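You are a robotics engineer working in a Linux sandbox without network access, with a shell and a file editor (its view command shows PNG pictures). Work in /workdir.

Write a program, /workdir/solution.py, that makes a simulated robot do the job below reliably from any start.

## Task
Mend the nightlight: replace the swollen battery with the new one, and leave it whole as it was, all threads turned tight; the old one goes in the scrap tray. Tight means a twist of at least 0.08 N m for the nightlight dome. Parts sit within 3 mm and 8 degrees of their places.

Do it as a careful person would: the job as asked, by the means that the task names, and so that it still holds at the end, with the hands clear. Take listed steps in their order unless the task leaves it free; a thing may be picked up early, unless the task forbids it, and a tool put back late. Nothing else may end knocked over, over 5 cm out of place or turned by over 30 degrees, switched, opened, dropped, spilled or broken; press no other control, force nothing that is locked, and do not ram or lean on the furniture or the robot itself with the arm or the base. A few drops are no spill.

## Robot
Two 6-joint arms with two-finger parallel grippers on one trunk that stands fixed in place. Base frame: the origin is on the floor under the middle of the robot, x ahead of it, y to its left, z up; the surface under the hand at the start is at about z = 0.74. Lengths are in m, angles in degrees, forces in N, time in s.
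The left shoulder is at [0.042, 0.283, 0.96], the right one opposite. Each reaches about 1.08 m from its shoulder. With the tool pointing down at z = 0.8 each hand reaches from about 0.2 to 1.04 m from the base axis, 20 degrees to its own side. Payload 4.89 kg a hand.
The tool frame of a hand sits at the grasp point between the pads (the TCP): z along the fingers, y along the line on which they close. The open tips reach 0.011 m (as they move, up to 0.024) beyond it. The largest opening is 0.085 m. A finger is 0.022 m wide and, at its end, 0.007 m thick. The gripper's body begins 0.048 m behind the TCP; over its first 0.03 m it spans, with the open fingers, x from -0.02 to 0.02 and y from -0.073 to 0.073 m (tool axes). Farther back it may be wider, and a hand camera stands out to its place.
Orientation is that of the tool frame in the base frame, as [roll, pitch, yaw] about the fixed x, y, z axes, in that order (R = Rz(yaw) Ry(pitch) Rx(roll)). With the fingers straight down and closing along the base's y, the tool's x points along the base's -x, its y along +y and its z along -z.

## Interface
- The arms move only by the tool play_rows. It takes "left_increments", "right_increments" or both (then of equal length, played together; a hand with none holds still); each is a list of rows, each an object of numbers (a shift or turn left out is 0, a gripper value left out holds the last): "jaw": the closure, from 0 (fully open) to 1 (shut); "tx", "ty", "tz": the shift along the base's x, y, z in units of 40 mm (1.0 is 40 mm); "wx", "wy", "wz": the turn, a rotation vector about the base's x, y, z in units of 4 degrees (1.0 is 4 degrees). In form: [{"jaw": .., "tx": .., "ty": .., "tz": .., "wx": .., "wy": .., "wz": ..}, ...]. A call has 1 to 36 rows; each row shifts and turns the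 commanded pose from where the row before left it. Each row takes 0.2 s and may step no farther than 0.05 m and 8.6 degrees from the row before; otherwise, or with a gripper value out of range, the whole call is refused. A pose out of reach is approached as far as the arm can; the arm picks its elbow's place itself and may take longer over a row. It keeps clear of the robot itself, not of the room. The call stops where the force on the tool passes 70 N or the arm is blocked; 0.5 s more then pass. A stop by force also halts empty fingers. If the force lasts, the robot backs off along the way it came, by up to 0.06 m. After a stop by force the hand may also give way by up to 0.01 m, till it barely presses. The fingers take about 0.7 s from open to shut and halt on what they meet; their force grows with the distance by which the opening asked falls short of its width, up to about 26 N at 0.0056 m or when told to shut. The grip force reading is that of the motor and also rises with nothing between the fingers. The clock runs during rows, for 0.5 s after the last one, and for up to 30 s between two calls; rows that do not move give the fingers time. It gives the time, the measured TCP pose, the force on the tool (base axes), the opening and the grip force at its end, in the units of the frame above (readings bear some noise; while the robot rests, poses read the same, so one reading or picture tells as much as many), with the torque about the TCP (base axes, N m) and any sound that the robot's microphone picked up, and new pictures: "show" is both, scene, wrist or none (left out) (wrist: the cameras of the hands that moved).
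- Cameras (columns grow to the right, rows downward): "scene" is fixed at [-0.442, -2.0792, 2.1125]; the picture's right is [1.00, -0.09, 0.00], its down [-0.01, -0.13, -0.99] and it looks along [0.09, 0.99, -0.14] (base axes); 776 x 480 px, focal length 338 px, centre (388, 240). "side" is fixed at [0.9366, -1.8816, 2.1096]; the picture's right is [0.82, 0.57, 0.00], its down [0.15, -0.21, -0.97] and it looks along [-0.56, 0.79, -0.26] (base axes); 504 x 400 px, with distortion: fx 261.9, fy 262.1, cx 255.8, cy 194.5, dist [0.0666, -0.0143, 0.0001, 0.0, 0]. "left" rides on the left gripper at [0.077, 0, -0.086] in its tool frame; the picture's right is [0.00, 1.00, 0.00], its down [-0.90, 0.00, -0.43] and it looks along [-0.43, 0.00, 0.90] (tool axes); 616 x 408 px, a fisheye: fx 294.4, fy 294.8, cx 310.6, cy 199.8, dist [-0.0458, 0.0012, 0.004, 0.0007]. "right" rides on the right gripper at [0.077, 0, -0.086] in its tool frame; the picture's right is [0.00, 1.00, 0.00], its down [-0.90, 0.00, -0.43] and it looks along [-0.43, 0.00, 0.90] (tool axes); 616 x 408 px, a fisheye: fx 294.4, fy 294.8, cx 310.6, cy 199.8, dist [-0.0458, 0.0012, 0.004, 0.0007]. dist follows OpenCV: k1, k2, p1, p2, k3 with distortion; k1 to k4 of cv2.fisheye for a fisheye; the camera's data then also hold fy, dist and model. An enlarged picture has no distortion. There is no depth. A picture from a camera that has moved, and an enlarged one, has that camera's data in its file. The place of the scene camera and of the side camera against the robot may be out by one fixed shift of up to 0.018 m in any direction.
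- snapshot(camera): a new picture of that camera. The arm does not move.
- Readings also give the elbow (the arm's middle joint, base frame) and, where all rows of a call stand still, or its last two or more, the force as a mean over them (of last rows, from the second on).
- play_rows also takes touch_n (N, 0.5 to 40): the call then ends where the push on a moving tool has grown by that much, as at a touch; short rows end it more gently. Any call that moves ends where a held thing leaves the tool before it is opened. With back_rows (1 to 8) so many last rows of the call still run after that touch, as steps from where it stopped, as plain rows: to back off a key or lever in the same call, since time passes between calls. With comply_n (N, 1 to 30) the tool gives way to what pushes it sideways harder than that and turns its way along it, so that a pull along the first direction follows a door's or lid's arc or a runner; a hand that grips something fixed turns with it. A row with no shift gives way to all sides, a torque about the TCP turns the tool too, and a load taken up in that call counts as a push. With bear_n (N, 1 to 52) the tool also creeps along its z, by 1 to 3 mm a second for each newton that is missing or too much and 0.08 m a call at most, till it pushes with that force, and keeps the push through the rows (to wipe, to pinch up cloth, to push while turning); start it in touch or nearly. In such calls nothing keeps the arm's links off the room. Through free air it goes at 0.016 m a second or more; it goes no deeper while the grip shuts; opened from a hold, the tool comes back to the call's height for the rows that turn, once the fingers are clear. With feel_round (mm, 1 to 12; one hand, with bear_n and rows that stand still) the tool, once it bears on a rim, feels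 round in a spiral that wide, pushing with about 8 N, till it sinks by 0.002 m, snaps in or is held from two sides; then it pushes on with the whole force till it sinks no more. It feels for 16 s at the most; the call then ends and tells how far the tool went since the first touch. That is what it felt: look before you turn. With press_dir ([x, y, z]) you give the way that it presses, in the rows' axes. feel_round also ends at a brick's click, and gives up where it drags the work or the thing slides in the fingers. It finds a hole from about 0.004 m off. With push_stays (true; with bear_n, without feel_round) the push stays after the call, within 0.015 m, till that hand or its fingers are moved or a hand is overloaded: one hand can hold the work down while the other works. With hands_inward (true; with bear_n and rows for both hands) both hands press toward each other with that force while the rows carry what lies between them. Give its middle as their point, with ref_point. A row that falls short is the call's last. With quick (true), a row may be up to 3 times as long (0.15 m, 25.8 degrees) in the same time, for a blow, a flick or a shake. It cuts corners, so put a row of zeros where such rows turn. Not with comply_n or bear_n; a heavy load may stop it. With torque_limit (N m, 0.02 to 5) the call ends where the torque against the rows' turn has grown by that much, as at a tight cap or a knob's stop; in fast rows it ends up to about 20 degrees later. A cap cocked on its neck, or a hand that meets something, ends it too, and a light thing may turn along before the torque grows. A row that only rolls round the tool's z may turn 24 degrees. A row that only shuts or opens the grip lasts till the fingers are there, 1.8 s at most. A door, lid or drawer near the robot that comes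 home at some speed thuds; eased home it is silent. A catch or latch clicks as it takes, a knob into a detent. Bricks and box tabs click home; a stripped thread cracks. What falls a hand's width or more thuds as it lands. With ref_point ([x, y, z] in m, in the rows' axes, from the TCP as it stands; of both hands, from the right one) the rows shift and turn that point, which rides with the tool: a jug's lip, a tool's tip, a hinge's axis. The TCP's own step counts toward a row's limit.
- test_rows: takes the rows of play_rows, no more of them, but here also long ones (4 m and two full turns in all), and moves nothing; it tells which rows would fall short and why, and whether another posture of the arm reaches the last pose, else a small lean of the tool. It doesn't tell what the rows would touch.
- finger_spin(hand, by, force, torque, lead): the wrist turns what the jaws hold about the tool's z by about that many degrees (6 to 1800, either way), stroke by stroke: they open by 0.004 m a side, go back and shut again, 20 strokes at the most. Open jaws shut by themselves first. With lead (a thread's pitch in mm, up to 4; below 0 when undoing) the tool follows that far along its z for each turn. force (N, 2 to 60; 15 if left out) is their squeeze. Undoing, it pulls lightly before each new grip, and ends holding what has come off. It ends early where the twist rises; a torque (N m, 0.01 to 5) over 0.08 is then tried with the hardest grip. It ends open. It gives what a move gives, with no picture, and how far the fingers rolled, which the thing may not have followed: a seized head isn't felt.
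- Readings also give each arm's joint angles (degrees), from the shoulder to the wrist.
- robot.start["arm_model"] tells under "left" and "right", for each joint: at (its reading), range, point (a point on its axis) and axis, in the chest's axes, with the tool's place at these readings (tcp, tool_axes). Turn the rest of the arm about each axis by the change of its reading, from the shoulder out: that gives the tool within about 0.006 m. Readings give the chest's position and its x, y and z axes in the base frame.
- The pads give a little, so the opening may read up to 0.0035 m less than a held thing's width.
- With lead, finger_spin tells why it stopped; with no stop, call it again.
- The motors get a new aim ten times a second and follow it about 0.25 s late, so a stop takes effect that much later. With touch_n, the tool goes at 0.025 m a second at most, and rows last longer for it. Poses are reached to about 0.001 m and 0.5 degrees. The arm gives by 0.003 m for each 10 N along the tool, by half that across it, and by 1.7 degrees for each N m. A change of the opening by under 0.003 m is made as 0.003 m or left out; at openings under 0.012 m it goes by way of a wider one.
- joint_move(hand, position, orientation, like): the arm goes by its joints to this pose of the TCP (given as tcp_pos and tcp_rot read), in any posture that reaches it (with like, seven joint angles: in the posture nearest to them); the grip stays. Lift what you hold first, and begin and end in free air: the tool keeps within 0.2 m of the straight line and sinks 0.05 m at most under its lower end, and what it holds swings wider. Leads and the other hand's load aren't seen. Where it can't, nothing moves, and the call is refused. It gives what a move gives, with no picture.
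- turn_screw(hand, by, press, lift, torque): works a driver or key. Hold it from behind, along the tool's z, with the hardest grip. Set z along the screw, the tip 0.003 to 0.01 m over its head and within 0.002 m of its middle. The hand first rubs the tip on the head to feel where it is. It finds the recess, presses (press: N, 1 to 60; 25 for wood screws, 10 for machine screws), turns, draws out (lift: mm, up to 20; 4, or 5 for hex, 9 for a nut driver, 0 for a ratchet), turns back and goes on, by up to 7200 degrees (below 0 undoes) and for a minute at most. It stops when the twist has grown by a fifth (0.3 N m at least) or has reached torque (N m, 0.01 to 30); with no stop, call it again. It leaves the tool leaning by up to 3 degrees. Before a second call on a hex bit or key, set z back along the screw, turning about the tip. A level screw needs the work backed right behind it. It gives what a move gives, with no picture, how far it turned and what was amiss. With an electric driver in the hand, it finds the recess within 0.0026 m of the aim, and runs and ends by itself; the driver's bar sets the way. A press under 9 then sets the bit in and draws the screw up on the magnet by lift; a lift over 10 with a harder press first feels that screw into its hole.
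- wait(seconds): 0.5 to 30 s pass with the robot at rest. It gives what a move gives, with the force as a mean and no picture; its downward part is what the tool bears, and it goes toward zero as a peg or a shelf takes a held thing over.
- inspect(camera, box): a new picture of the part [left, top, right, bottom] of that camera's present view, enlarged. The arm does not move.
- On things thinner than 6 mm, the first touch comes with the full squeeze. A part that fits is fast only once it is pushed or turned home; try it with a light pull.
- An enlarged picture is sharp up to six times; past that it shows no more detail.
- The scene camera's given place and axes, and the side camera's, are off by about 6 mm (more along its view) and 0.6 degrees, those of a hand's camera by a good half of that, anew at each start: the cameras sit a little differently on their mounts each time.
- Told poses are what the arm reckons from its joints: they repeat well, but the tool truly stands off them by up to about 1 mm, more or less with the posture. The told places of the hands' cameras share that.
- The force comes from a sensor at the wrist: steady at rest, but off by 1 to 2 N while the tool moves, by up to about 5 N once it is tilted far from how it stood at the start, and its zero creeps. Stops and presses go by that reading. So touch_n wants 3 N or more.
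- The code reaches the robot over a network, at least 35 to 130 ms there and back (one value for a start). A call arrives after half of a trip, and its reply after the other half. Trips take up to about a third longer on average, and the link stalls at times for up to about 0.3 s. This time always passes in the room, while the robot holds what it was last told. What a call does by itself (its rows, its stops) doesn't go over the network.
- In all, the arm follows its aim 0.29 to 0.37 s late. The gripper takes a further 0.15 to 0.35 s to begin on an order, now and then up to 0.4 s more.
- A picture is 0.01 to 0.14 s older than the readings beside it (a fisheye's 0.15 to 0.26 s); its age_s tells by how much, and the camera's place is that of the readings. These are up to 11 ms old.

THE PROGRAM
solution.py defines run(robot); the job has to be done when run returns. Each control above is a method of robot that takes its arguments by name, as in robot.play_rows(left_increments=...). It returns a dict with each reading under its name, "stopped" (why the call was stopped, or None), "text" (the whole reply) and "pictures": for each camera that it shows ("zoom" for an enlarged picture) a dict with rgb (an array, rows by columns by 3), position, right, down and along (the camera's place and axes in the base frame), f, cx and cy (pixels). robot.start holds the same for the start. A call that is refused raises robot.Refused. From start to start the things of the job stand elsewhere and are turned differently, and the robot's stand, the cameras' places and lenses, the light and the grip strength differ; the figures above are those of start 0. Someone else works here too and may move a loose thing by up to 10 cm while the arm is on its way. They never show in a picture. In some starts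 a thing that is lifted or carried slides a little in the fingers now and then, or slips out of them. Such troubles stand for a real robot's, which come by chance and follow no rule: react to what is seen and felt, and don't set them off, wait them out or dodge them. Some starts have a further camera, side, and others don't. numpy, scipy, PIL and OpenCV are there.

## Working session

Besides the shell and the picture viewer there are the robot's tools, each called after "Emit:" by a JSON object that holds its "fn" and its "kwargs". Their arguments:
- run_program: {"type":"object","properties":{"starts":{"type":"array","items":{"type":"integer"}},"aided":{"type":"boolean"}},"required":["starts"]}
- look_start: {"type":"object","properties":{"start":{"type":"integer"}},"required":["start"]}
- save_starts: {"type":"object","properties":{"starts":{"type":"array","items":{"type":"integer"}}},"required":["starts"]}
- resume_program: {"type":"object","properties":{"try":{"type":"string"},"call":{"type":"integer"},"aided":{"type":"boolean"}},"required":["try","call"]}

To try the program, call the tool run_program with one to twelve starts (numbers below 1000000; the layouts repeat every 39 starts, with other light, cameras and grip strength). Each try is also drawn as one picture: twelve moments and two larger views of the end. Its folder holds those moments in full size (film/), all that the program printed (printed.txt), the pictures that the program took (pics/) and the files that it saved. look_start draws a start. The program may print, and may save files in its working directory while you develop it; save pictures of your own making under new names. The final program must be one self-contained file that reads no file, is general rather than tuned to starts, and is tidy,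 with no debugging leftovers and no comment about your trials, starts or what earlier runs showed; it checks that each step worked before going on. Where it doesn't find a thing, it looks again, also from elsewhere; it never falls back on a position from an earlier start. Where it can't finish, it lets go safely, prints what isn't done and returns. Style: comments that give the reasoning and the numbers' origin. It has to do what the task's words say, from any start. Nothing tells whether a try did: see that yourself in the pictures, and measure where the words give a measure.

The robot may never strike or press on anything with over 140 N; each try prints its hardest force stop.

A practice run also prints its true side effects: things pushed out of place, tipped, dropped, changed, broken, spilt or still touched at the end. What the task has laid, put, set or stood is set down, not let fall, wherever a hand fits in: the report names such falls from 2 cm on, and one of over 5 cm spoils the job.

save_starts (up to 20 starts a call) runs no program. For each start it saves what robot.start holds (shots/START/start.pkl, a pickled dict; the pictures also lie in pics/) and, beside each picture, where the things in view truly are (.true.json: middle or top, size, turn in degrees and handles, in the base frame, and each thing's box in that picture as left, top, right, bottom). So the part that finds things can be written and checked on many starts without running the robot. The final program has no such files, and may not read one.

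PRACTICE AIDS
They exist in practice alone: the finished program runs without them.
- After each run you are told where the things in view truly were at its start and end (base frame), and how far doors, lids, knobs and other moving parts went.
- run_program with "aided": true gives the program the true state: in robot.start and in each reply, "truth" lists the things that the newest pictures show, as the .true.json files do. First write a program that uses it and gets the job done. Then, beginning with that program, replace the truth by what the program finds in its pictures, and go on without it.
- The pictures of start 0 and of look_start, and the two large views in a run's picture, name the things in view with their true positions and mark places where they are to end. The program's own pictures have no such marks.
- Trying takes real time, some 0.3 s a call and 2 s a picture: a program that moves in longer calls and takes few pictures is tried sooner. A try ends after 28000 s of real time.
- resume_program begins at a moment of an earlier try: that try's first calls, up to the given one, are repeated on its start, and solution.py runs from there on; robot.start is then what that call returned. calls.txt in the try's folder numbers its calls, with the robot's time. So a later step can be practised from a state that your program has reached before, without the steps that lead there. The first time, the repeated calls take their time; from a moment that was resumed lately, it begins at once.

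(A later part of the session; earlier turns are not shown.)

Emit:
{"fn": "run_program", "kwargs": {"starts": [1043,1044,1045,1046,1047,1048,1049,1050,1051,1052,1053,1054]}}

```text
start 1043: the program ran to its end; ended at 525 s after 277 calls; force stops 0; side effects: none; picture: runs/037_start1043/film.png
truly, at the start (base frame, m): nightlight base middle [0.767, 0.143, 0.782], turned -94.0 degrees; prism lens middle [0.777, 0.142, 0.851], turned -94.0 degrees; new battery middle [0.769, 0.325, 0.753], turned -60.0 degrees; light board middle [0.777, 0.142, 0.83], turned -94.0 degrees; nightlight dome middle [0.777, 0.142, 0.842], turned -94.0 degrees; lamp scrap top [0.855, -0.304, 0.744], turned -82.0 degrees; scrap tray middle [0.855, -0.304, 0.746], turned -82.0 degrees; spares tray middle [0.769, 0.325, 0.746], turned -60.0 degrees
truly, at the end (base frame, m): nightlight base middle [0.766, 0.141, 0.782], turned -94.0 degrees; prism lens middle [0.778, 0.141, 0.851], turned -94.0 degrees; new battery middle [0.777, 0.14, 0.802], turned -94.0 degrees; light board middle [0.777, 0.14, 0.83], turned -94.0 degrees; nightlight dome middle [0.777, 0.14, 0.842], turned 89.0 degrees; swollen battery middle [0.856, -0.305, 0.753], turned -99.0 degrees; lamp scrap top [0.855, -0.304, 0.744], turned -82.0 degrees; spares tray middle [0.769, 0.325, 0.746], turned -60.0 degrees; scrap tray middle [0.855, -0.304, 0.746], turned -82.0 degrees
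The nightlight is mended.

start 1044: the program ran to its end; ended at 497 s after 257 calls; force stops 0; side effects: none; picture: runs/037_start1044/film.png
truly, at the start (base frame, m): nightlight base middle [0.784, 0.128, 0.782], turned -71.0 degrees; prism lens middle [0.794, 0.132, 0.851], turned -71.0 degrees; new battery middle [0.849, 0.311, 0.753], turned -73.0 degrees; light board middle [0.794, 0.132, 0.83], turned -71.0 degrees; nightlight dome middle [0.794, 0.132, 0.842], turned -71.0 degrees; lamp scrap top [0.882, -0.312, 0.744], turned -84.0 degrees; spares tray middle [0.849, 0.311, 0.746], turned -73.0 degrees; scrap tray middle [0.882, -0.312, 0.746], turned -84.0 degrees
truly, at the end (base frame, m): nightlight base middle [0.784, 0.128, 0.782], turned -71.0 degrees; prism lens middle [0.794, 0.131, 0.851], turned -71.0 degrees; new battery middle [0.794, 0.131, 0.802], turned -71.0 degrees; light board middle [0.794, 0.131, 0.83], turned -71.0 degrees; nightlight dome middle [0.794, 0.131, 0.842], turned -68.0 degrees; swollen battery middle [0.883, -0.312, 0.753], turned -100.0 degrees; lamp scrap top [0.882, -0.312, 0.744], turned -84.0 degrees; spares tray middle [0.849, 0.31, 0.746], turned -73.0 degrees; scrap tray middle [0.882, -0.312, 0.746], turned -84.0 degrees
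truly, parts that move: mailer front wall turns from 90 (shut) to 0 (open) degrees: 0 at the start, 0 to 0 on the way, 0 at the end
The nightlight is mended.

start 1045: the program ran to its end; ended at 478 s after 270 calls; force stops 0; side effects: none; picture: runs/037_start1045/film.png
truly, at the start (base frame, m): nightlight base middle [0.855, 0.137, 0.782], turned -68.0 degrees; prism lens middle [0.865, 0.141, 0.851], turned -68.0 degrees; new battery middle [0.826, 0.311, 0.753], turned -83.0 degrees; light board middle [0.865, 0.141, 0.83], turned -68.0 degrees; nightlight dome middle [0.865, 0.141, 0.842], turned -68.0 degrees; lamp scrap top [0.854, -0.31, 0.744], turned -93.0 degrees; scrap tray middle [0.854, -0.31, 0.746], turned -93.0 degrees; spares tray middle [0.826, 0.311, 0.746], turned -83.0 degrees
truly, at the end (base frame, m): nightlight base middle [0.855, 0.137, 0.782], turned -68.0 degrees; prism lens middle [0.866, 0.141, 0.851], turned -67.0 degrees; new battery middle [0.865, 0.141, 0.802], turned -68.0 degrees; light board middle [0.865, 0.141, 0.83], turned -68.0 degrees; nightlight dome middle [0.865, 0.141, 0.842], turned 111.0 degrees; swollen battery middle [0.855, -0.309, 0.753], turned -100.0 degrees; lamp scrap top [0.854, -0.31, 0.744], turned -93.0 degrees; spares tray middle [0.826, 0.311, 0.746], turned -83.0 degrees; scrap tray middle [0.854, -0.31, 0.746], turned -93.0 degrees
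The nightlight is mended.

start 1046: the program ran to its end; ended at 522 s after 256 calls; force stops 0; side effects: none; picture: runs/037_start1046/film.png
truly, at the start (base frame, m): nightlight base middle [0.9, -0.117, 0.782], turned -80.0 degrees; prism lens middle [0.911, -0.115, 0.851], turned -80.0 degrees; new battery middle [0.884, 0.241, 0.753], turned -112.0 degrees; light board middle [0.911, -0.115, 0.83], turned -80.0 degrees; nightlight dome middle [0.911, -0.115, 0.842], turned -80.0 degrees; lamp scrap top [0.855, -0.389, 0.744], turned -85.0 degrees; scrap tray middle [0.855, -0.389, 0.746], turned -85.0 degrees; spares tray middle [0.884, 0.241, 0.746], turned -112.0 degrees
truly, at the end (base frame, m): nightlight base middle [0.9, -0.117, 0.782], turned -80.0 degrees; prism lens middle [0.911, -0.115, 0.851], turned -79.0 degrees; new battery middle [0.911, -0.115, 0.802], turned -80.0 degrees; light board middle [0.911, -0.115, 0.83], turned -80.0 degrees; nightlight dome middle [0.911, -0.115, 0.842], turned -81.0 degrees; swollen battery middle [0.855, -0.39, 0.753], turned -100.0 degrees; lamp scrap top [0.855, -0.389, 0.744], turned -85.0 degrees; scrap tray middle [0.855, -0.389, 0.746], turned -85.0 degrees; spares tray middle [0.884, 0.241, 0.746], turned -112.0 degrees
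The nightlight is mended.

start 1047: the program ran to its end; ended at 494 s after 257 calls; force stops 0; side effects: none; picture: runs/037_start1047/film.png
truly, at the start (base frame, m): nightlight base middle [0.706, 0.092, 0.782], turned -123.0 degrees; prism lens middle [0.716, 0.086, 0.851], turned -123.0 degrees; new battery middle [0.749, 0.335, 0.753], turned -95.0 degrees; light board middle [0.716, 0.086, 0.83], turned -123.0 degrees; nightlight dome middle [0.716, 0.086, 0.842], turned -123.0 degrees; lamp scrap top [0.796, -0.292, 0.744], turned -93.0 degrees; scrap tray middle [0.796, -0.292, 0.746], turned -93.0 degrees; spares tray middle [0.749, 0.335, 0.746], turned -95.0 degrees
truly, at the end (base frame, m): nightlight base middle [0.705, 0.091, 0.782], turned -123.0 degrees; prism lens middle [0.714, 0.085, 0.851], turned -123.0 degrees; new battery middle [0.714, 0.085, 0.802], turned -123.0 degrees; light board middle [0.714, 0.085, 0.83], turned -123.0 degrees; nightlight dome middle [0.714, 0.085, 0.842], turned -121.0 degrees; swollen battery middle [0.796, -0.292, 0.753], turned -100.0 degrees; lamp scrap top [0.796, -0.292, 0.744], turned -93.0 degrees; spares tray middle [0.749, 0.335, 0.746], turned -95.0 degrees; scrap tray middle [0.796, -0.292, 0.746], turned -93.0 degrees
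The nightlight is mended.

start 1048: the program ran to its end; ended at 510 s after 270 calls; force stops 0; side effects: none; picture: runs/037_start1048/film.png
truly, at the start (base frame, m): nightlight base middle [0.774, -0.132, 0.782], turned -117.0 degrees; prism lens middle [0.783, -0.137, 0.851], turned -117.0 degrees; new battery middle [0.799, 0.293, 0.753], turned -84.0 degrees; light board middle [0.783, -0.137, 0.83], turned -117.0 degrees; nightlight dome middle [0.783, -0.137, 0.842], turned -117.0 degrees; lamp scrap top [0.79, -0.341, 0.744], turned -97.0 degrees; scrap tray middle [0.79, -0.341, 0.746], turned -97.0 degrees; spares tray middle [0.799, 0.293, 0.746], turned -84.0 degrees; nightlight leaflet middle [1.033, 0.188, 0.873], turned -80.0 degrees
truly, at the end (base frame, m): nightlight base middle [0.772, -0.134, 0.782], turned -117.0 degrees; prism lens middle [0.782, -0.139, 0.851], turned -116.0 degrees; new battery middle [0.782, -0.139, 0.802], turned -117.0 degrees; light board middle [0.782, -0.139, 0.83], turned -117.0 degrees; nightlight dome middle [0.782, -0.139, 0.842], turned 60.0 degrees; swollen battery middle [0.789, -0.342, 0.753], turned -100.0 degrees; lamp scrap top [0.79, -0.341, 0.744], turned -97.0 degrees; scrap tray middle [0.79, -0.341, 0.746], turned -97.0 degrees; spares tray middle [0.799, 0.293, 0.746], turned -84.0 degrees
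The nightlight is mended.

start 1049: the program ran to its end; ended at 504 s after 257 calls; force stops 0; side effects: none; picture: runs/037_start1049/film.png
truly, at the start (base frame, m): nightlight base middle [0.805, 0.061, 0.782], turned -65.0 degrees; prism lens middle [0.815, 0.066, 0.851], turned -65.0 degrees; new battery middle [0.815, 0.241, 0.753], turned -57.0 degrees; light board middle [0.815, 0.066, 0.83], turned -65.0 degrees; nightlight dome middle [0.815, 0.066, 0.842], turned -65.0 degrees; lamp scrap top [0.863, -0.38, 0.744], turned -68.0 degrees; spares tray middle [0.815, 0.241, 0.746], turned -57.0 degrees; scrap tray middle [0.863, -0.38, 0.746], turned -68.0 degrees
truly, at the end (base frame, m): nightlight base middle [0.804, 0.062, 0.782], turned -65.0 degrees; prism lens middle [0.813, 0.066, 0.851], turned -65.0 degrees; new battery middle [0.814, 0.066, 0.802], turned -65.0 degrees; light board middle [0.814, 0.066, 0.83], turned -65.0 degrees; nightlight dome middle [0.814, 0.066, 0.842], turned -65.0 degrees; swollen battery middle [0.861, -0.38, 0.753], turned -100.0 degrees; lamp scrap top [0.863, -0.38, 0.744], turned -68.0 degrees; scrap tray middle [0.863, -0.38, 0.746], turned -68.0 degrees; spares tray middle [0.815, 0.241, 0.746], turned -57.0 degrees
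truly, parts that move: mailer left front ear turns from 90 (shut) to 0 (open) degrees: -0 at the start, -0 to -0 on the way, -0 at the end; mailer front wall turns from 90 (shut) to 0 (open) degrees: 0 at the start, 0 to 0 on the way, 0 at the end; mailer right front ear turns from 90 (shut) to 0 (open) degrees: -0 at the start, -0 to -0 on the way, -0 at the end
The nightlight is mended.

start 1050: the program ran to its end; ended at 525 s after 271 calls; force stops 0; side effects: none; picture: runs/037_start1050/film.png
truly, at the start (base frame, m): nightlight base middle [0.757, 0.049, 0.782], turned -41.0 degrees; prism lens middle [0.764, 0.058, 0.851], turned -41.0 degrees; new battery middle [0.804, 0.261, 0.753], turned -90.0 degrees; light board middle [0.764, 0.058, 0.83], turned -41.0 degrees; nightlight dome middle [0.764, 0.058, 0.842], turned -41.0 degrees; lamp scrap top [0.809, -0.323, 0.744], turned -125.0 degrees; scrap tray middle [0.809, -0.323, 0.746], turned -125.0 degrees
truly, at the end (base frame, m): nightlight base middle [0.755, 0.051, 0.782], turned -41.0 degrees; prism lens middle [0.762, 0.059, 0.851], turned -41.0 degrees; new battery middle [0.762, 0.059, 0.802], turned -41.0 degrees; light board middle [0.762, 0.059, 0.83], turned -41.0 degrees; nightlight dome middle [0.762, 0.059, 0.842], turned -33.0 degrees; swollen battery middle [0.809, -0.323, 0.753], turned -100.0 degrees; lamp scrap top [0.809, -0.323, 0.744], turned -125.0 degrees; scrap tray middle [0.809, -0.323, 0.746], turned -125.0 degrees; spares tray middle [0.804, 0.261, 0.746], turned -90.0 degrees
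truly, parts that move: mailer front wall turns from 90 (shut) to 0 (open) degrees: 0 at the start, 0 to 0 on the way, 0 at the end; mailer left front ear turns from 90 (shut) to 0 (open) degrees: -0 at the start, -0 to -0 on the way, -0 at the end; mailer right front ear turns from 90 (shut) to 0 (open) degrees: -0 at the start, -0 to -0 on the way, -0 at the end; mailer right outer wall turns from 90 (shut) to 0 (open) degrees: -0 at the start, -0 to -0 on the way, -0 at the end; mailer right inner wall turns from 90 (shut) to 0 (open) degrees: 0 at the start, 0 to 0 on the way, 0 at the end; mailer left outer wall turns from 90 (shut) to 0 (open) degrees: -0 at the start, -0 to -0 on the way, -0 at the end; mailer left inner wall turns from 90 (shut) to 0 (open) degrees: 0 at the start, 0 to 0 on the way, 0 at the end
The nightlight is mended.

start 1051: the program ran to its end; ended at 506 s after 256 calls; force stops 0; side effects: none; picture: runs/037_start1051/film.png
truly, at the start (base frame, m): nightlight base middle [0.749, 0.075, 0.782], turned -133.0 degrees; prism lens middle [0.757, 0.067, 0.851], turned -133.0 degrees; new battery middle [0.794, 0.283, 0.753], turned -65.0 degrees; light board middle [0.757, 0.067, 0.83], turned -133.0 degrees; nightlight dome middle [0.757, 0.067, 0.842], turned -133.0 degrees; lamp scrap top [0.84, -0.361, 0.744], turned -93.0 degrees; scrap tray middle [0.84, -0.361, 0.746], turned -93.0 degrees; spares tray middle [0.794, 0.283, 0.746], turned -65.0 degrees
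truly, at the end (base frame, m): nightlight base middle [0.748, 0.071, 0.782], turned -134.0 degrees; prism lens middle [0.756, 0.063, 0.851], turned -134.0 degrees; new battery middle [0.756, 0.064, 0.802], turned -134.0 degrees; light board middle [0.756, 0.064, 0.83], turned -133.0 degrees; nightlight dome middle [0.756, 0.064, 0.842], turned -130.0 degrees; swollen battery middle [0.84, -0.363, 0.753], turned -100.0 degrees; lamp scrap top [0.84, -0.361, 0.744], turned -93.0 degrees; spares tray middle [0.794, 0.283, 0.746], turned -65.0 degrees; scrap tray middle [0.84, -0.361, 0.746], turned -93.0 degrees
The nightlight is mended.

start 1052: the program ran to its end; ended at 479 s after 255 calls; force stops 0; side effects: none; picture: runs/037_start1052/film.png
truly, at the start (base frame, m): nightlight base middle [0.692, -0.011, 0.782], turned -70.0 degrees; prism lens middle [0.703, -0.007, 0.851], turned -70.0 degrees; new battery middle [0.778, 0.286, 0.753], turned -122.0 degrees; light board middle [0.703, -0.007, 0.83], turned -70.0 degrees; nightlight dome middle [0.703, -0.007, 0.842], turned -70.0 degrees; lamp scrap top [0.825, -0.344, 0.744], turned -68.0 degrees; spares tray middle [0.778, 0.286, 0.746], turned -122.0 degrees; scrap tray middle [0.825, -0.344, 0.746], turned -68.0 degrees
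truly, at the end (base frame, m): nightlight base middle [0.691, -0.011, 0.782], turned -69.0 degrees; prism lens middle [0.701, -0.007, 0.851], turned -68.0 degrees; new battery middle [0.701, -0.007, 0.802], turned -69.0 degrees; light board middle [0.701, -0.007, 0.83], turned -68.0 degrees; nightlight dome middle [0.701, -0.007, 0.842], turned 114.0 degrees; swollen battery middle [0.825, -0.344, 0.753], turned -100.0 degrees; lamp scrap top [0.825, -0.344, 0.744], turned -68.0 degrees; spares tray middle [0.778, 0.286, 0.746], turned -122.0 degrees; scrap tray middle [0.825, -0.344, 0.746], turned -68.0 degrees
truly, parts that move: mailer front wall turns from 90 (shut) to 0 (open) degrees: 0 at the start, 0 to 0 on the way, 0 at the end; mailer right front ear turns from 90 (shut) to 0 (open) degrees: -0 at the start, -0 to -0 on the way, -0 at the end
The nightlight is mended.

start 1053: the program ran to its end; ended at 489 s after 258 calls; force stops 0; side effects: none; picture: runs/037_start1053/film.png
truly, at the start (base frame, m): nightlight base middle [0.814, -0.039, 0.782], turned -108.0 degrees; prism lens middle [0.824, -0.042, 0.851], turned -108.0 degrees; new battery middle [0.817, 0.286, 0.753], turned -87.0 degrees; light board middle [0.824, -0.042, 0.83], turned -108.0 degrees; nightlight dome middle [0.824, -0.042, 0.842], turned -108.0 degrees; lamp scrap top [0.802, -0.331, 0.744], turned -62.0 degrees; spares tray middle [0.817, 0.286, 0.746], turned -87.0 degrees; nightlight leaflet middle [1.023, 0.124, 0.873], turned -89.0 degrees
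truly, at the end (base frame, m): nightlight base middle [0.812, -0.039, 0.782], turned -107.0 degrees; prism lens middle [0.822, -0.042, 0.851], turned -107.0 degrees; new battery middle [0.822, -0.042, 0.802], turned -107.0 degrees; light board middle [0.822, -0.042, 0.83], turned -108.0 degrees; nightlight dome middle [0.822, -0.042, 0.842], turned 75.0 degrees; swollen battery middle [0.802, -0.331, 0.753], turned -100.0 degrees; lamp scrap top [0.802, -0.331, 0.744], turned -62.0 degrees; scrap tray middle [0.802, -0.331, 0.746], turned -62.0 degrees; spares tray middle [0.817, 0.286, 0.746], turned -87.0 degrees
The nightlight is mended.

start 1054: the program ran to its end; ended at 492 s after 255 calls; force stops 0; side effects: none; picture: runs/037_start1054/film.png
truly, at the start (base frame, m): nightlight base middle [0.801, 0.105, 0.782], turned -127.0 degrees; prism lens middle [0.809, 0.099, 0.851], turned -127.0 degrees; new battery middle [0.822, 0.272, 0.753], turned -85.0 degrees; light board middle [0.809, 0.099, 0.83], turned -127.0 degrees; nightlight dome middle [0.809, 0.099, 0.842], turned -127.0 degrees; lamp scrap top [0.8, -0.322, 0.744], turned -114.0 degrees; spares tray middle [0.822, 0.272, 0.746], turned -85.0 degrees
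truly, at the end (base frame, m): nightlight base middle [0.8, 0.106, 0.782], turned -127.0 degrees; prism lens middle [0.808, 0.098, 0.851], turned -127.0 degrees; new battery middle [0.808, 0.099, 0.802], turned -127.0 degrees; light board middle [0.808, 0.099, 0.83], turned -127.0 degrees; nightlight dome middle [0.808, 0.099, 0.842], turned -127.0 degrees; swollen battery middle [0.801, -0.323, 0.753], turned -100.0 degrees; lamp scrap top [0.8, -0.322, 0.744], turned -114.0 degrees; scrap tray middle [0.8, -0.322, 0.746], turned -114.0 degrees; spares tray middle [0.822, 0.272, 0.746], turned -85.0 degrees
The nightlight is mended.
```

Emit:
{"fn": "run_program", "kwargs": {"starts": [1055,1056,1057,1058,1059,1060,1061,1062]}}

```text
start 1055: the program ran to its end; ended at 491 s after 255 calls; force stops 0; side effects: none; picture: runs/038_start1055/film.png
truly, at the start (base frame, m): nightlight base middle [0.866, 0.052, 0.782], turned -92.0 degrees; prism lens middle [0.877, 0.052, 0.851], turned -92.0 degrees; new battery middle [0.858, 0.27, 0.753], turned -93.0 degrees; light board middle [0.877, 0.052, 0.83], turned -92.0 degrees; nightlight dome middle [0.877, 0.052, 0.842], turned -92.0 degrees; lamp scrap top [0.915, -0.365, 0.744], turned -85.0 degrees
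truly, at the end (base frame, m): nightlight base middle [0.865, 0.051, 0.782], turned -92.0 degrees; prism lens middle [0.877, 0.051, 0.851], turned -91.0 degrees; new battery middle [0.876, 0.051, 0.802], turned -92.0 degrees; light board middle [0.876, 0.051, 0.83], turned -92.0 degrees; nightlight dome middle [0.876, 0.051, 0.842], turned -86.0 degrees; swollen battery middle [0.914, -0.366, 0.753], turned -100.0 degrees; lamp scrap top [0.915, -0.365, 0.744], turned -85.0 degrees; spares tray middle [0.858, 0.27, 0.746], turned -93.0 degrees; scrap tray middle [0.915, -0.365, 0.746], turned -85.0 degrees
The nightlight is mended.

start 1056: the program ran to its end; ended at 496 s after 270 calls; force stops 0; side effects: none; picture: runs/038_start1056/film.png
truly, at the start (base frame, m): nightlight base middle [0.768, -0.095, 0.782], turned -121.0 degrees; prism lens middle [0.777, -0.1, 0.851], turned -121.0 degrees; new battery middle [0.776, 0.299, 0.753], turned -92.0 degrees; light board middle [0.777, -0.1, 0.83], turned -121.0 degrees; nightlight dome middle [0.777, -0.1, 0.842], turned -121.0 degrees; lamp scrap top [0.793, -0.335, 0.744], turned -79.0 degrees; spares tray middle [0.776, 0.299, 0.746], turned -92.0 degrees
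truly, at the end (base frame, m): nightlight base middle [0.767, -0.094, 0.782], turned -122.0 degrees; prism lens middle [0.777, -0.1, 0.851], turned -122.0 degrees; new battery middle [0.776, -0.1, 0.802], turned -121.0 degrees; light board middle [0.776, -0.1, 0.83], turned -121.0 degrees; nightlight dome middle [0.776, -0.1, 0.842], turned -155.0 degrees; swollen battery middle [0.794, -0.336, 0.753], turned -100.0 degrees; lamp scrap top [0.793, -0.335, 0.744], turned -79.0 degrees; scrap tray middle [0.793, -0.335, 0.746], turned -79.0 degrees; spares tray middle [0.776, 0.299, 0.746], turned -92.0 degrees
The nightlight is mended.

start 1057: the program ran to its end; ended at 512 s after 272 calls; force stops 0; side effects: none; picture: runs/038_start1057/film.png
truly, at the start (base frame, m): nightlight base middle [0.722, 0.014, 0.782], turned -116.0 degrees; prism lens middle [0.732, 0.009, 0.851], turned -116.0 degrees; new battery middle [0.827, 0.363, 0.753], turned -119.0 degrees; light board middle [0.732, 0.009, 0.83], turned -116.0 degrees; nightlight dome middle [0.732, 0.009, 0.842], turned -116.0 degrees; lamp scrap top [0.787, -0.234, 0.744], turned -114.0 degrees; spares tray middle [0.827, 0.363, 0.746], turned -119.0 degrees; scrap tray middle [0.787, -0.234, 0.746], turned -114.0 degrees; nightlight leaflet middle [1.067, 0.205, 0.873], turned -100.0 degrees
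truly, at the end (base frame, m): nightlight base middle [0.721, 0.012, 0.782], turned -116.0 degrees; prism lens middle [0.732, 0.008, 0.851], turned -116.0 degrees; new battery middle [0.731, 0.007, 0.802], turned -116.0 degrees; light board middle [0.731, 0.007, 0.83], turned -116.0 degrees; nightlight dome middle [0.731, 0.007, 0.842], turned 70.0 degrees; swollen battery middle [0.788, -0.235, 0.753], turned -100.0 degrees; lamp scrap top [0.787, -0.234, 0.744], turned -114.0 degrees; spares tray middle [0.827, 0.363, 0.746], turned -119.0 degrees; scrap tray middle [0.787, -0.234, 0.746], turned -114.0 degrees
The nightlight is mended.

start 1058: the program ran to its end; ended at 491 s after 257 calls; force stops 0; side effects: none; picture: runs/038_start1058/film.png
truly, at the start (base frame, m): nightlight base middle [0.802, 0.095, 0.782], turned -85.0 degrees; prism lens middle [0.813, 0.096, 0.851], turned -85.0 degrees; new battery middle [0.741, 0.299, 0.753], turned -94.0 degrees; light board middle [0.813, 0.096, 0.83], turned -85.0 degrees; nightlight dome middle [0.813, 0.096, 0.842], turned -85.0 degrees; lamp scrap top [0.832, -0.323, 0.744], turned -117.0 degrees; scrap tray middle [0.832, -0.323, 0.746], turned -117.0 degrees; spares tray middle [0.741, 0.299, 0.746], turned -94.0 degrees
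truly, at the end (base frame, m): nightlight base middle [0.801, 0.095, 0.782], turned -86.0 degrees; prism lens middle [0.811, 0.096, 0.851], turned -85.0 degrees; new battery middle [0.812, 0.096, 0.802], turned -86.0 degrees; light board middle [0.812, 0.096, 0.83], turned -86.0 degrees; nightlight dome middle [0.812, 0.096, 0.842], turned -83.0 degrees; swollen battery middle [0.833, -0.324, 0.753], turned -100.0 degrees; lamp scrap top [0.832, -0.323, 0.744], turned -117.0 degrees; spares tray middle [0.741, 0.299, 0.746], turned -94.0 degrees; scrap tray middle [0.832, -0.323, 0.746], turned -117.0 degrees
The nightlight is mended.

start 1059: the program ran to its end; ended at 482 s after 257 calls; force stops 0; side effects: none; picture: runs/038_start1059/film.png
truly, at the start (base frame, m): nightlight base middle [0.726, 0.078, 0.782], turned -121.0 degrees; prism lens middle [0.736, 0.073, 0.851], turned -121.0 degrees; new battery middle [0.729, 0.373, 0.753], turned -62.0 degrees; light board middle [0.736, 0.073, 0.83], turned -121.0 degrees; nightlight dome middle [0.736, 0.073, 0.842], turned -121.0 degrees; lamp scrap top [0.786, -0.245, 0.744], turned -80.0 degrees; spares tray middle [0.729, 0.373, 0.746], turned -62.0 degrees; scrap tray middle [0.786, -0.245, 0.746], turned -80.0 degrees
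truly, at the end (base frame, m): nightlight base middle [0.726, 0.077, 0.782], turned -121.0 degrees; prism lens middle [0.736, 0.072, 0.851], turned -121.0 degrees; new battery middle [0.736, 0.072, 0.802], turned -120.0 degrees; light board middle [0.736, 0.072, 0.83], turned -121.0 degrees; nightlight dome middle [0.736, 0.072, 0.842], turned -118.0 degrees; swollen battery middle [0.786, -0.245, 0.753], turned -100.0 degrees; lamp scrap top [0.786, -0.245, 0.744], turned -80.0 degrees; spares tray middle [0.729, 0.373, 0.746], turned -62.0 degrees; scrap tray middle [0.786, -0.245, 0.746], turned -80.0 degrees
The nightlight is mended.

start 1060: the program ran to its end; ended at 486 s after 255 calls; force stops 0; side effects: none; picture: runs/038_start1060/film.png
truly, at the start (base frame, m): nightlight base middle [0.775, 0.194, 0.782], turned -140.0 degrees; prism lens middle [0.782, 0.185, 0.851], turned -140.0 degrees; new battery middle [0.817, 0.388, 0.753], turned -88.0 degrees; light board middle [0.782, 0.185, 0.83], turned -140.0 degrees; nightlight dome middle [0.782, 0.185, 0.842], turned -140.0 degrees; lamp scrap top [0.879, -0.24, 0.744], turned -83.0 degrees; spares tray middle [0.817, 0.388, 0.746], turned -88.0 degrees
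truly, at the end (base frame, m): nightlight base middle [0.774, 0.194, 0.782], turned -141.0 degrees; prism lens middle [0.781, 0.185, 0.851], turned -141.0 degrees; new battery middle [0.781, 0.185, 0.802], turned -141.0 degrees; light board middle [0.781, 0.185, 0.83], turned -141.0 degrees; nightlight dome middle [0.781, 0.185, 0.842], turned -140.0 degrees; swollen battery middle [0.88, -0.241, 0.753], turned -100.0 degrees; lamp scrap top [0.879, -0.24, 0.744], turned -83.0 degrees; spares tray middle [0.817, 0.388, 0.746], turned -88.0 degrees; scrap tray middle [0.879, -0.24, 0.746], turned -83.0 degrees
The nightlight is mended.

start 1061: the program ran to its end; ended at 520 s after 270 calls; force stops 0; side effects: none; picture: runs/038_start1061/film.png
truly, at the start (base frame, m): nightlight base middle [0.702, -0.05, 0.782], turned -72.0 degrees; prism lens middle [0.712, -0.047, 0.851], turned -72.0 degrees; new battery middle [0.73, 0.297, 0.753], turned -121.0 degrees; light board middle [0.712, -0.047, 0.83], turned -72.0 degrees; nightlight dome middle [0.712, -0.047, 0.842], turned -72.0 degrees; lamp scrap top [0.817, -0.325, 0.744], turned -107.0 degrees; spares tray middle [0.73, 0.297, 0.746], turned -121.0 degrees; scrap tray middle [0.817, -0.325, 0.746], turned -107.0 degrees
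truly, at the end (base frame, m): nightlight base middle [0.702, -0.05, 0.782], turned -72.0 degrees; prism lens middle [0.712, -0.047, 0.851], turned -71.0 degrees; new battery middle [0.712, -0.047, 0.802], turned -72.0 degrees; light board middle [0.712, -0.047, 0.83], turned -72.0 degrees; nightlight dome middle [0.712, -0.047, 0.842], turned -66.0 degrees; swollen battery middle [0.816, -0.326, 0.753], turned -100.0 degrees; lamp scrap top [0.817, -0.325, 0.744], turned -107.0 degrees; spares tray middle [0.73, 0.297, 0.746], turned -121.0 degrees; scrap tray middle [0.817, -0.325, 0.746], turned -107.0 degrees
The nightlight is mended.

start 1062: the program ran to its end; ended at 511 s after 255 calls; force stops 0; side effects: none; picture: runs/038_start1062/film.png
truly, at the start (base frame, m): nightlight base middle [0.698, -0.081, 0.782], turned -133.0 degrees; prism lens middle [0.706, -0.089, 0.851], turned -133.0 degrees; new battery middle [0.732, 0.34, 0.753], turned -62.0 degrees; light board middle [0.706, -0.089, 0.83], turned -133.0 degrees; nightlight dome middle [0.706, -0.089, 0.842], turned -133.0 degrees; lamp scrap top [0.82, -0.273, 0.744], turned -86.0 degrees; spares tray middle [0.732, 0.34, 0.746], turned -62.0 degrees; nightlight leaflet middle [1.0, 0.227, 0.873], turned -78.0 degrees; scrap tray middle [0.82, -0.273, 0.746], turned -86.0 degrees
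truly, at the end (base frame, m): nightlight base middle [0.697, -0.081, 0.782], turned -132.0 degrees; prism lens middle [0.705, -0.089, 0.851], turned -132.0 degrees; new battery middle [0.706, -0.089, 0.802], turned -132.0 degrees; light board middle [0.706, -0.089, 0.83], turned -132.0 degrees; nightlight dome middle [0.706, -0.089, 0.842], turned -125.0 degrees; swollen battery middle [0.819, -0.275, 0.753], turned -100.0 degrees; lamp scrap top [0.82, -0.273, 0.744], turned -86.0 degrees; spares tray middle [0.732, 0.34, 0.746], turned -62.0 degrees; scrap tray middle [0.82, -0.273, 0.746], turned -86.0 degrees; nightlight leaflet middle [1.0, 0.227, 0.873], turned -78.0 degrees
The nightlight is mended.
```

Emit:
{"fn": "run_program", "kwargs": {"starts": [1063,1064,1065,1066,1067,1068,1069]}}

```text
start 1063: the program ran to its end; ended at 510 s after 271 calls; force stops 0; side effects: none; picture: runs/039_start1063/film.png
truly, at the start (base frame, m): nightlight base middle [0.687, -0.051, 0.782], turned -90.0 degrees; prism lens middle [0.698, -0.051, 0.851], turned -90.0 degrees; new battery middle [0.801, 0.275, 0.753], turned -61.0 degrees; light board middle [0.698, -0.051, 0.83], turned -90.0 degrees; nightlight dome middle [0.698, -0.051, 0.842], turned -90.0 degrees; lamp scrap top [0.792, -0.356, 0.744], turned -64.0 degrees; spares tray middle [0.801, 0.275, 0.746], turned -61.0 degrees; scrap tray middle [0.792, -0.356, 0.746], turned -64.0 degrees
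truly, at the end (base frame, m): nightlight base middle [0.688, -0.051, 0.782], turned -90.0 degrees; prism lens middle [0.699, -0.051, 0.851], turned -89.0 degrees; new battery middle [0.699, -0.051, 0.802], turned -90.0 degrees; light board middle [0.699, -0.051, 0.83], turned -90.0 degrees; nightlight dome middle [0.699, -0.051, 0.842], turned -87.0 degrees; swollen battery middle [0.791, -0.357, 0.753], turned -100.0 degrees; lamp scrap top [0.792, -0.356, 0.744], turned -64.0 degrees; scrap tray middle [0.792, -0.356, 0.746], turned -64.0 degrees; spares tray middle [0.801, 0.275, 0.746], turned -61.0 degrees
truly, parts that move: mailer front wall turns from 90 (shut) to 0 (open) degrees: 0 at the start, 0 to 0 on the way, 0 at the end; mailer left front ear turns from 90 (shut) to 0 (open) degrees: -0 at the start, -0 to -0 on the way, -0 at the end; mailer right front ear turns from 90 (shut) to 0 (open) degrees: -0 at the start, -0 to -0 on the way, -0 at the end; mailer right outer wall turns from 90 (shut) to 0 (open) degrees: -0 at the start, -0 to -0 on the way, -0 at the end; mailer right inner wall turns from 90 (shut) to 0 (open) degrees: 0 at the start, 0 to 0 on the way, 0 at the end; mailer left outer wall turns from 90 (shut) to 0 (open) degrees: -0 at the start, -0 to -0 on the way, -0 at the end; mailer left inner wall turns from 90 (shut) to 0 (open) degrees: 0 at the start, 0 to 0 on the way, 0 at the end
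The nightlight is mended.

start 1064: the program ran to its end; ended at 533 s after 276 calls; force stops 0; side effects: none; picture: runs/039_start1064/film.png
truly, at the start (base frame, m): nightlight base middle [0.801, 0.063, 0.782], turned -141.0 degrees; prism lens middle [0.808, 0.055, 0.851], turned -141.0 degrees; new battery middle [0.763, 0.383, 0.753], turned -79.0 degrees; light board middle [0.808, 0.055, 0.83], turned -141.0 degrees; nightlight dome middle [0.808, 0.055, 0.842], turned -141.0 degrees; lamp scrap top [0.873, -0.239, 0.744], turned -99.0 degrees; scrap tray middle [0.873, -0.239, 0.746], turned -99.0 degrees; spares tray middle [0.763, 0.383, 0.746], turned -79.0 degrees
truly, at the end (base frame, m): nightlight base middle [0.799, 0.061, 0.782], turned -142.0 degrees; prism lens middle [0.806, 0.053, 0.851], turned -173.0 degrees; new battery middle [0.806, 0.052, 0.802], turned -142.0 degrees; light board middle [0.806, 0.052, 0.83], turned -142.0 degrees; nightlight dome middle [0.806, 0.052, 0.842], turned -138.0 degrees; swollen battery middle [0.872, -0.24, 0.753], turned -100.0 degrees; lamp scrap top [0.873, -0.239, 0.744], turned -99.0 degrees; spares tray middle [0.763, 0.383, 0.746], turned -79.0 degrees; scrap tray middle [0.873, -0.239, 0.746], turned -99.0 degrees
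truly, parts that move: mailer front wall turns from 90 (shut) to 0 (open) degrees: 0 at the start, 0 to 0 on the way, 0 at the end
The nightlight is mended.

start 1065: the program ran to its end; ended at 503 s after 259 calls; force stops 0; side effects: none; picture: runs/039_start1065/film.png
truly, at the start (base frame, m): nightlight base middle [0.841, -0.116, 0.782], turned -75.0 degrees; prism lens middle [0.852, -0.113, 0.851], turned -75.0 degrees; new battery middle [0.73, 0.249, 0.753], turned -95.0 degrees; light board middle [0.852, -0.113, 0.83], turned -75.0 degrees; nightlight dome middle [0.852, -0.113, 0.842], turned -75.0 degrees; lamp scrap top [0.799, -0.393, 0.744], turned -63.0 degrees; spares tray middle [0.73, 0.249, 0.746], turned -95.0 degrees; scrap tray middle [0.799, -0.393, 0.746], turned -63.0 degrees
truly, at the end (base frame, m): nightlight base middle [0.84, -0.116, 0.782], turned -75.0 degrees; prism lens middle [0.851, -0.114, 0.851], turned -76.0 degrees; new battery middle [0.851, -0.113, 0.802], turned -75.0 degrees; light board middle [0.851, -0.113, 0.83], turned -76.0 degrees; nightlight dome middle [0.851, -0.113, 0.842], turned -76.0 degrees; swollen battery middle [0.799, -0.394, 0.753], turned -100.0 degrees; lamp scrap top [0.799, -0.393, 0.744], turned -63.0 degrees; scrap tray middle [0.799, -0.393, 0.746], turned -63.0 degrees; spares tray middle [0.73, 0.249, 0.746], turned -95.0 degrees
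truly, parts that move: mailer front wall turns from 90 (shut) to 0 (open) degrees: 0 at the start, 0 to 0 on the way, 0 at the end
The nightlight is mended.

start 1066: the program ran to its end; ended at 482 s after 256 calls; force stops 0; side effects: none; picture: runs/039_start1066/film.png
truly, at the start (base frame, m): nightlight base middle [0.85, 0.063, 0.782], turned -92.0 degrees; prism lens middle [0.861, 0.062, 0.851], turned -92.0 degrees; new battery middle [0.822, 0.292, 0.753], turned -105.0 degrees; light board middle [0.861, 0.062, 0.83], turned -92.0 degrees; nightlight dome middle [0.861, 0.062, 0.842], turned -92.0 degrees; lamp scrap top [0.809, -0.357, 0.744], turned -92.0 degrees
truly, at the end (base frame, m): nightlight base middle [0.85, 0.063, 0.782], turned -92.0 degrees; prism lens middle [0.861, 0.063, 0.851], turned -91.0 degrees; new battery middle [0.861, 0.062, 0.802], turned -92.0 degrees; light board middle [0.861, 0.062, 0.83], turned -91.0 degrees; nightlight dome middle [0.861, 0.062, 0.842], turned -85.0 degrees; swollen battery middle [0.809, -0.358, 0.753], turned -100.0 degrees; lamp scrap top [0.809, -0.357, 0.744], turned -92.0 degrees; scrap tray middle [0.809, -0.357, 0.746], turned -92.0 degrees; spares tray middle [0.822, 0.292, 0.746], turned -105.0 degrees
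The nightlight is mended.

start 1067: the program ran to its end; ended at 479 s after 257 calls; force stops 0; side effects: none; picture: runs/039_start1067/film.png
truly, at the start (base frame, m): nightlight base middle [0.751, 0.11, 0.782], turned -102.0 degrees; prism lens middle [0.762, 0.108, 0.851], turned -102.0 degrees; new battery middle [0.736, 0.35, 0.753], turned -98.0 degrees; light board middle [0.762, 0.108, 0.83], turned -102.0 degrees; nightlight dome middle [0.762, 0.108, 0.842], turned -102.0 degrees; lamp scrap top [0.792, -0.29, 0.744], turned -100.0 degrees; spares tray middle [0.736, 0.35, 0.746], turned -98.0 degrees; scrap tray middle [0.792, -0.29, 0.746], turned -100.0 degrees
truly, at the end (base frame, m): nightlight base middle [0.751, 0.11, 0.782], turned -102.0 degrees; prism lens middle [0.762, 0.107, 0.851], turned -103.0 degrees; new battery middle [0.762, 0.107, 0.802], turned -102.0 degrees; light board middle [0.762, 0.107, 0.83], turned -103.0 degrees; nightlight dome middle [0.762, 0.107, 0.842], turned 80.0 degrees; swollen battery middle [0.792, -0.29, 0.753], turned -100.0 degrees; lamp scrap top [0.792, -0.29, 0.744], turned -100.0 degrees; spares tray middle [0.736, 0.35, 0.746], turned -98.0 degrees; scrap tray middle [0.792, -0.29, 0.746], turned -100.0 degrees
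The nightlight is mended.

start 1068: the program ran to its end; ended at 486 s after 257 calls; force stops 0; side effects: none; picture: runs/039_start1068/film.png
truly, at the start (base frame, m): nightlight base middle [0.7, -0.041, 0.782], turned -46.0 degrees; prism lens middle [0.708, -0.033, 0.851], turned -46.0 degrees; new battery middle [0.808, 0.261, 0.753], turned -112.0 degrees; light board middle [0.708, -0.033, 0.83], turned -46.0 degrees; nightlight dome middle [0.708, -0.033, 0.842], turned -46.0 degrees; lamp scrap top [0.801, -0.321, 0.744], turned -95.0 degrees; spares tray middle [0.808, 0.261, 0.746], turned -112.0 degrees; scrap tray middle [0.801, -0.321, 0.746], turned -95.0 degrees
truly, at the end (base frame, m): nightlight base middle [0.698, -0.039, 0.782], turned -45.0 degrees; prism lens middle [0.705, -0.031, 0.851], turned -45.0 degrees; new battery middle [0.706, -0.031, 0.802], turned -45.0 degrees; light board middle [0.706, -0.031, 0.83], turned -45.0 degrees; nightlight dome middle [0.706, -0.031, 0.842], turned -44.0 degrees; swollen battery middle [0.8, -0.322, 0.753], turned -100.0 degrees; lamp scrap top [0.801, -0.321, 0.744], turned -95.0 degrees; scrap tray middle [0.801, -0.321, 0.746], turned -95.0 degrees; spares tray middle [0.808, 0.261, 0.746], turned -112.0 degrees
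The nightlight is mended.

start 1069: the program ran to its end; ended at 463 s after 259 calls; force stops 0; side effects: none; picture: runs/039_start1069/film.png
truly, at the start (base frame, m): nightlight base middle [0.846, -0.087, 0.782], turned -85.0 degrees; prism lens middle [0.857, -0.086, 0.851], turned -85.0 degrees; new battery middle [0.728, 0.261, 0.753], turned -102.0 degrees; light board middle [0.857, -0.086, 0.83], turned -85.0 degrees; nightlight dome middle [0.857, -0.086, 0.842], turned -85.0 degrees; lamp scrap top [0.787, -0.33, 0.744], turned -102.0 degrees; spares tray middle [0.728, 0.261, 0.746], turned -102.0 degrees; scrap tray middle [0.787, -0.33, 0.746], turned -102.0 degrees
truly, at the end (base frame, m): nightlight base middle [0.846, -0.087, 0.782], turned -86.0 degrees; prism lens middle [0.857, -0.087, 0.851], turned -85.0 degrees; new battery middle [0.857, -0.086, 0.802], turned -86.0 degrees; light board middle [0.857, -0.086, 0.83], turned -85.0 degrees; nightlight dome middle [0.857, -0.086, 0.842], turned 91.0 degrees; swollen battery middle [0.787, -0.329, 0.753], turned -100.0 degrees; lamp scrap top [0.787, -0.33, 0.744], turned -102.0 degrees; scrap tray middle [0.787, -0.33, 0.746], turned -102.0 degrees; spares tray middle [0.728, 0.261, 0.746], turned -102.0 degrees
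The nightlight is mended.
```

```bash
cd /workdir; cmp main.py solution.py && md5sum solution.py; wc -l solution.py; cat ev2.py; python3 ev2.py 036,037,038,039
```

```text
01f8aa79118fc0b7aa7085a0600a2325  solution.py
1190 solution.py
import glob,sys
for d in sorted(sum((glob.glob(f'runs/{p}_*') for p in sys.argv[1].split(',')),[])):
    C=[l.split() for l in open(d+'/calls.txt') if l[0].isdigit()]
    n=[c[-1] for c in C]
    ev=[]
    for k,x in enumerate(n):
        if x=='snapshot' and k>12:
            ev.append(f"{C[k][0]}@{float(C[k][1]):.0f}s:"+''.join({'play_rows':'.','inspect':'I','finger_spin':'F','snapshot':'S'}[y] for y in n[max(0,k-9):k]))
    print(d[5:],len(n),'spins',n.count('finger_spin'),ev)
036_start1031 273 spins 2 ['92@210s:I..I.....']
036_start1032 270 spins 2 ['162@289s:..I...I..']
036_start1033 256 spins 2 []
036_start1034 291 spins 2 ['93@201s:I..I.....']
036_start1035 259 spins 2 []
036_start1036 254 spins 2 []
036_start1037 254 spins 2 []
036_start1038 254 spins 2 []
036_start1039 256 spins 2 []
036_start1040 308 spins 2 ['39@102s:.F.......', '58@133s:I........', '228@396s:..I...I..']
036_start1041 257 spins 2 []
036_start1042 258 spins 2 []
037_start1043 277 spins 2 ['92@193s:I..I.....']
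037_start1044 257 spins 2 []
037_start1045 270 spins 2 ['221@357s:..I...I..']
037_start1046 256 spins 2 []
037_start1047 257 spins 2 []
037_start1048 270 spins 2 ['220@379s:..I...I..']
037_start1049 257 spins 2 []
037_start1050 271 spins 2 ['162@320s:..I...I..']
037_start1051 256 spins 2 []
037_start1052 255 spins 2 []
037_start1053 258 spins 2 []
037_start1054 255 spins 2 []
038_start1055 255 spins 2 []
038_start1056 270 spins 2 ['190@340s:..I...I..']
038_start1057 272 spins 2 ['122@243s:I..I.....']
038_start1058 257 spins 2 []
038_start1059 257 spins 2 []
038_start1060 255 spins 2 []
038_start1061 270 spins 2 ['221@394s:..I...I..']
038_start1062 255 spins 2 []
039_start1063 271 spins 2 ['163@314s:..I...I..']
039_start1064 276 spins 2 ['61@165s:.........']
039_start1065 259 spins 2 []
039_start1066 256 spins 2 []
039_start1067 257 spins 2 []
039_start1068 257 spins 2 []
039_start1069 259 spins 2 []
```

```bash
cd /workdir; ls runs/037_start1043 runs/037_start1043/film; sed -n 80,100p runs/037_start1043/calls.txt; echo; sed -n 50,68p runs/039_start1064/calls.txt; for d in runs/03[6-9]_*; do tail -1 $d/printed.txt; done | sort | uniq -c; grep -n "snapshot" solution.py
```

```text
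runs/037_start1043:
calls.txt
film
film.png
pics
printed.txt
solution.py

runs/037_start1043/film:
00_0s.png
01_27s.png
02_50s.png
03_99s.png
04_125s.png
05_159s.png
06_188s.png
07_237s.png
08_294s.png
09_366s.png
10_430s.png
11_525s.png
80 173.1 s play_rows
81 174.3 s play_rows
82 178.0 s play_rows
83 178.2 s inspect
84 179.9 s play_rows
85 182.9 s play_rows
86 183.0 s inspect
87 184.7 s play_rows
88 186.5 s play_rows
89 188.3 s play_rows
90 189.3 s play_rows
91 193.0 s play_rows
92 193.1 s snapshot
93 200.9 s play_rows
94 204.1 s play_rows
95 205.5 s play_rows
96 205.6 s inspect
97 207.0 s play_rows
98 208.3 s play_rows
99 208.4 s inspect
100 210.1 s play_rows

50 148.0 s play_rows
51 148.1 s inspect
52 150.4 s play_rows
53 153.2 s play_rows
54 154.2 s play_rows
55 156.3 s play_rows
56 157.7 s play_rows
57 160.0 s play_rows
58 161.7 s play_rows
59 162.7 s play_rows
60 165.2 s play_rows
61 165.3 s snapshot
62 167.3 s play_rows
63 169.6 s play_rows
64 170.9 s play_rows
65 171.0 s inspect
66 172.1 s play_rows
67 173.7 s play_rows
68 173.8 s inspect
     39 The nightlight is mended.
625:            return View(self.robot.snapshot(camera=self.name)['pictures'][self.name], error)
```

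```bash
cd /workdir; grep -n "^def \|^class \|    def " solution.py
```

```text
26:class GiveUp(Exception):
30:class OutOfReach(GiveUp):
34:class Lost(GiveUp):
37:    def __init__(self, part, near):
44:def about_z(yaw):
48:def wrap(angle):
52:def apart(a, b):
57:def off_line(points, start, end):
64:def turn_between(old, new):
69:def tool_axes(yaw, tilt):
74:def yaw_and_tilt(axes):
79:class Pose:
82:    def __init__(self, at, axes=None, yaw=0.0):
86:    def __matmul__(self, other):
89:    def inverse(self):
92:    def place(self, points):
95:    def nudged(self, step):
99:    def raised(self, height):
103:    def yaw(self):
108:    def lean(self):
122:def lathe(*profile, y=0.0, sides=48):
128:def box(xs, ys, zs):
132:def both(half):
136:def rounded(corners, radius):
143:def pad_shape(side):
153:def dome_shape(height):
223:def askew(part, shape, lean, along, height, **changes):
230:def label_down(width, height):
261:class View:
264:    def __init__(self, picture, mount_error):
270:    def flat(self, points):
274:    def pixels(self, points):
282:    def scale(self, point):
286:    def hide(self, point, radius):
291:    def colours(self, pixels):
297:def outline(view, shape, pose):
318:def contrast(inner, outer, hues):
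323:def scan(view, shape, pose, reach, grain, turns=(0,), rises=(0,), every=1):
342:def nearest_edges(view, pixels, normals, hues, window):
356:def refine(view, shape, prior, spread):
378:def locate(view, thing, guess, reach, span):
381:    def settle(lead, rise=0.005, lean=5):
409:class Floor:
413:    def __init__(self, views, lamp):
428:    def room_on_way(self, start):
435:    def best(self, good, merit):
438:    def work_place(self, lamp):
449:    def parking(self, work, tray):
487:class Hand:
490:    def __init__(self, robot, name):
500:    def pose_in(self, reply):
504:    def read(self, reply):
511:    def sync(self):
519:    def play(self, rows, **options):
527:    def wrist_yaw(self, yaw, at):
533:    def move(self, at, yaw, tilt, step, extra_rows=(), **options):
559:    def go(self, at=None, yaw=None, tilt=None, step=0.03, settle=False):
579:    def go_to_height(self, z, **options):
582:    def feel(self, at, force=4, step=0.005):
586:    def feel_to_height(self, z, **options):
589:    def set_gap(self, gap):
592:    def shut_on(self, width):
597:    def take(self, part, yaw, depth):
601:    def release(self, gap):
605:    def bear(self, force, **options):
614:    def spin(self, by, **options):
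621:    def look(self, at=None, radius=0.0):
635:    def calibrate(self):
652:class Job:
653:    def __init__(self, robot):
662:    def seat_of(self, part):
665:    def on_lamp(self, pose):
668:    def sight(self, hand, thing, guess, reach=0.03, span=180):
674:    def close_up(self, hand, thing, guess, viewpoint):
685:    def search(self, hand, things, near):
708:    def find(self, hand, thing, guess, viewpoint):
718:    def tall_things(self, hand):
729:    def heights(self, hand, points):
737:    def travel(self, hand, at, yaw, tilt=0):
748:    def carry(self, hand, target):
760:    def hand_pose(self, hand, target):
765:    def stand_by(self, hand):
771:    def over_block(self, lamp):
775:    def hold_lamp(self, thing):
790:    def let_go_of_lamp(self):
797:    def move_lamp_to(self, pose):
805:    def slide_lamp(self, pose):
810:    def check_hold(self):
817:    def over_part(self, hand, part, pose, snags=()):
825:        def merit(turn):
836:    def find_part(self, hand, part):
845:    def reach_round(self, hand, part, pose, snags=()):
852:    def grip(self, hand, part):
869:    def take(self, hand, part):
882:    def unscrew(self, hand, pose):
901:    def set_down(self, hand, target):
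915:    def lower_into_lamp(self, hand, target):
938:    def snap_in(self, hand, target):
950:    def measure_lamp(self, hand, part):
955:        def viewpoint(pose):
961:    def is_seated(self, hand, part, above=0.0):
977:    def stand_up(self, hand):
994:    def recover(self, hand, part, near):
1009:    def with_retries(self, hand, part, attempt):
1021:    def survey(self):
1050:    def fetch_lamp(self):
1057:    def park(self, hand, part):
1059:        def attempt():
1066:    def take_off(self, part):
1070:    def scrap_old_battery(self):
1073:        def viewpoint(tray):    # 5 cm past the tray's middle, so that the battery doesn't hide it
1076:        def attempt():
1089:    def fit_new_battery(self):
1094:        def viewpoint(base):    # 5 cm past the lamp, so that the battery doesn't hide it
1098:        def attempt():
1115:    def put_back(self, part):
1120:        def attempt():
1135:    def tighten(self, hand):
1144:    def return_lamp(self):
1154:    def let_go_safely(self):
1170:def run(robot):
```

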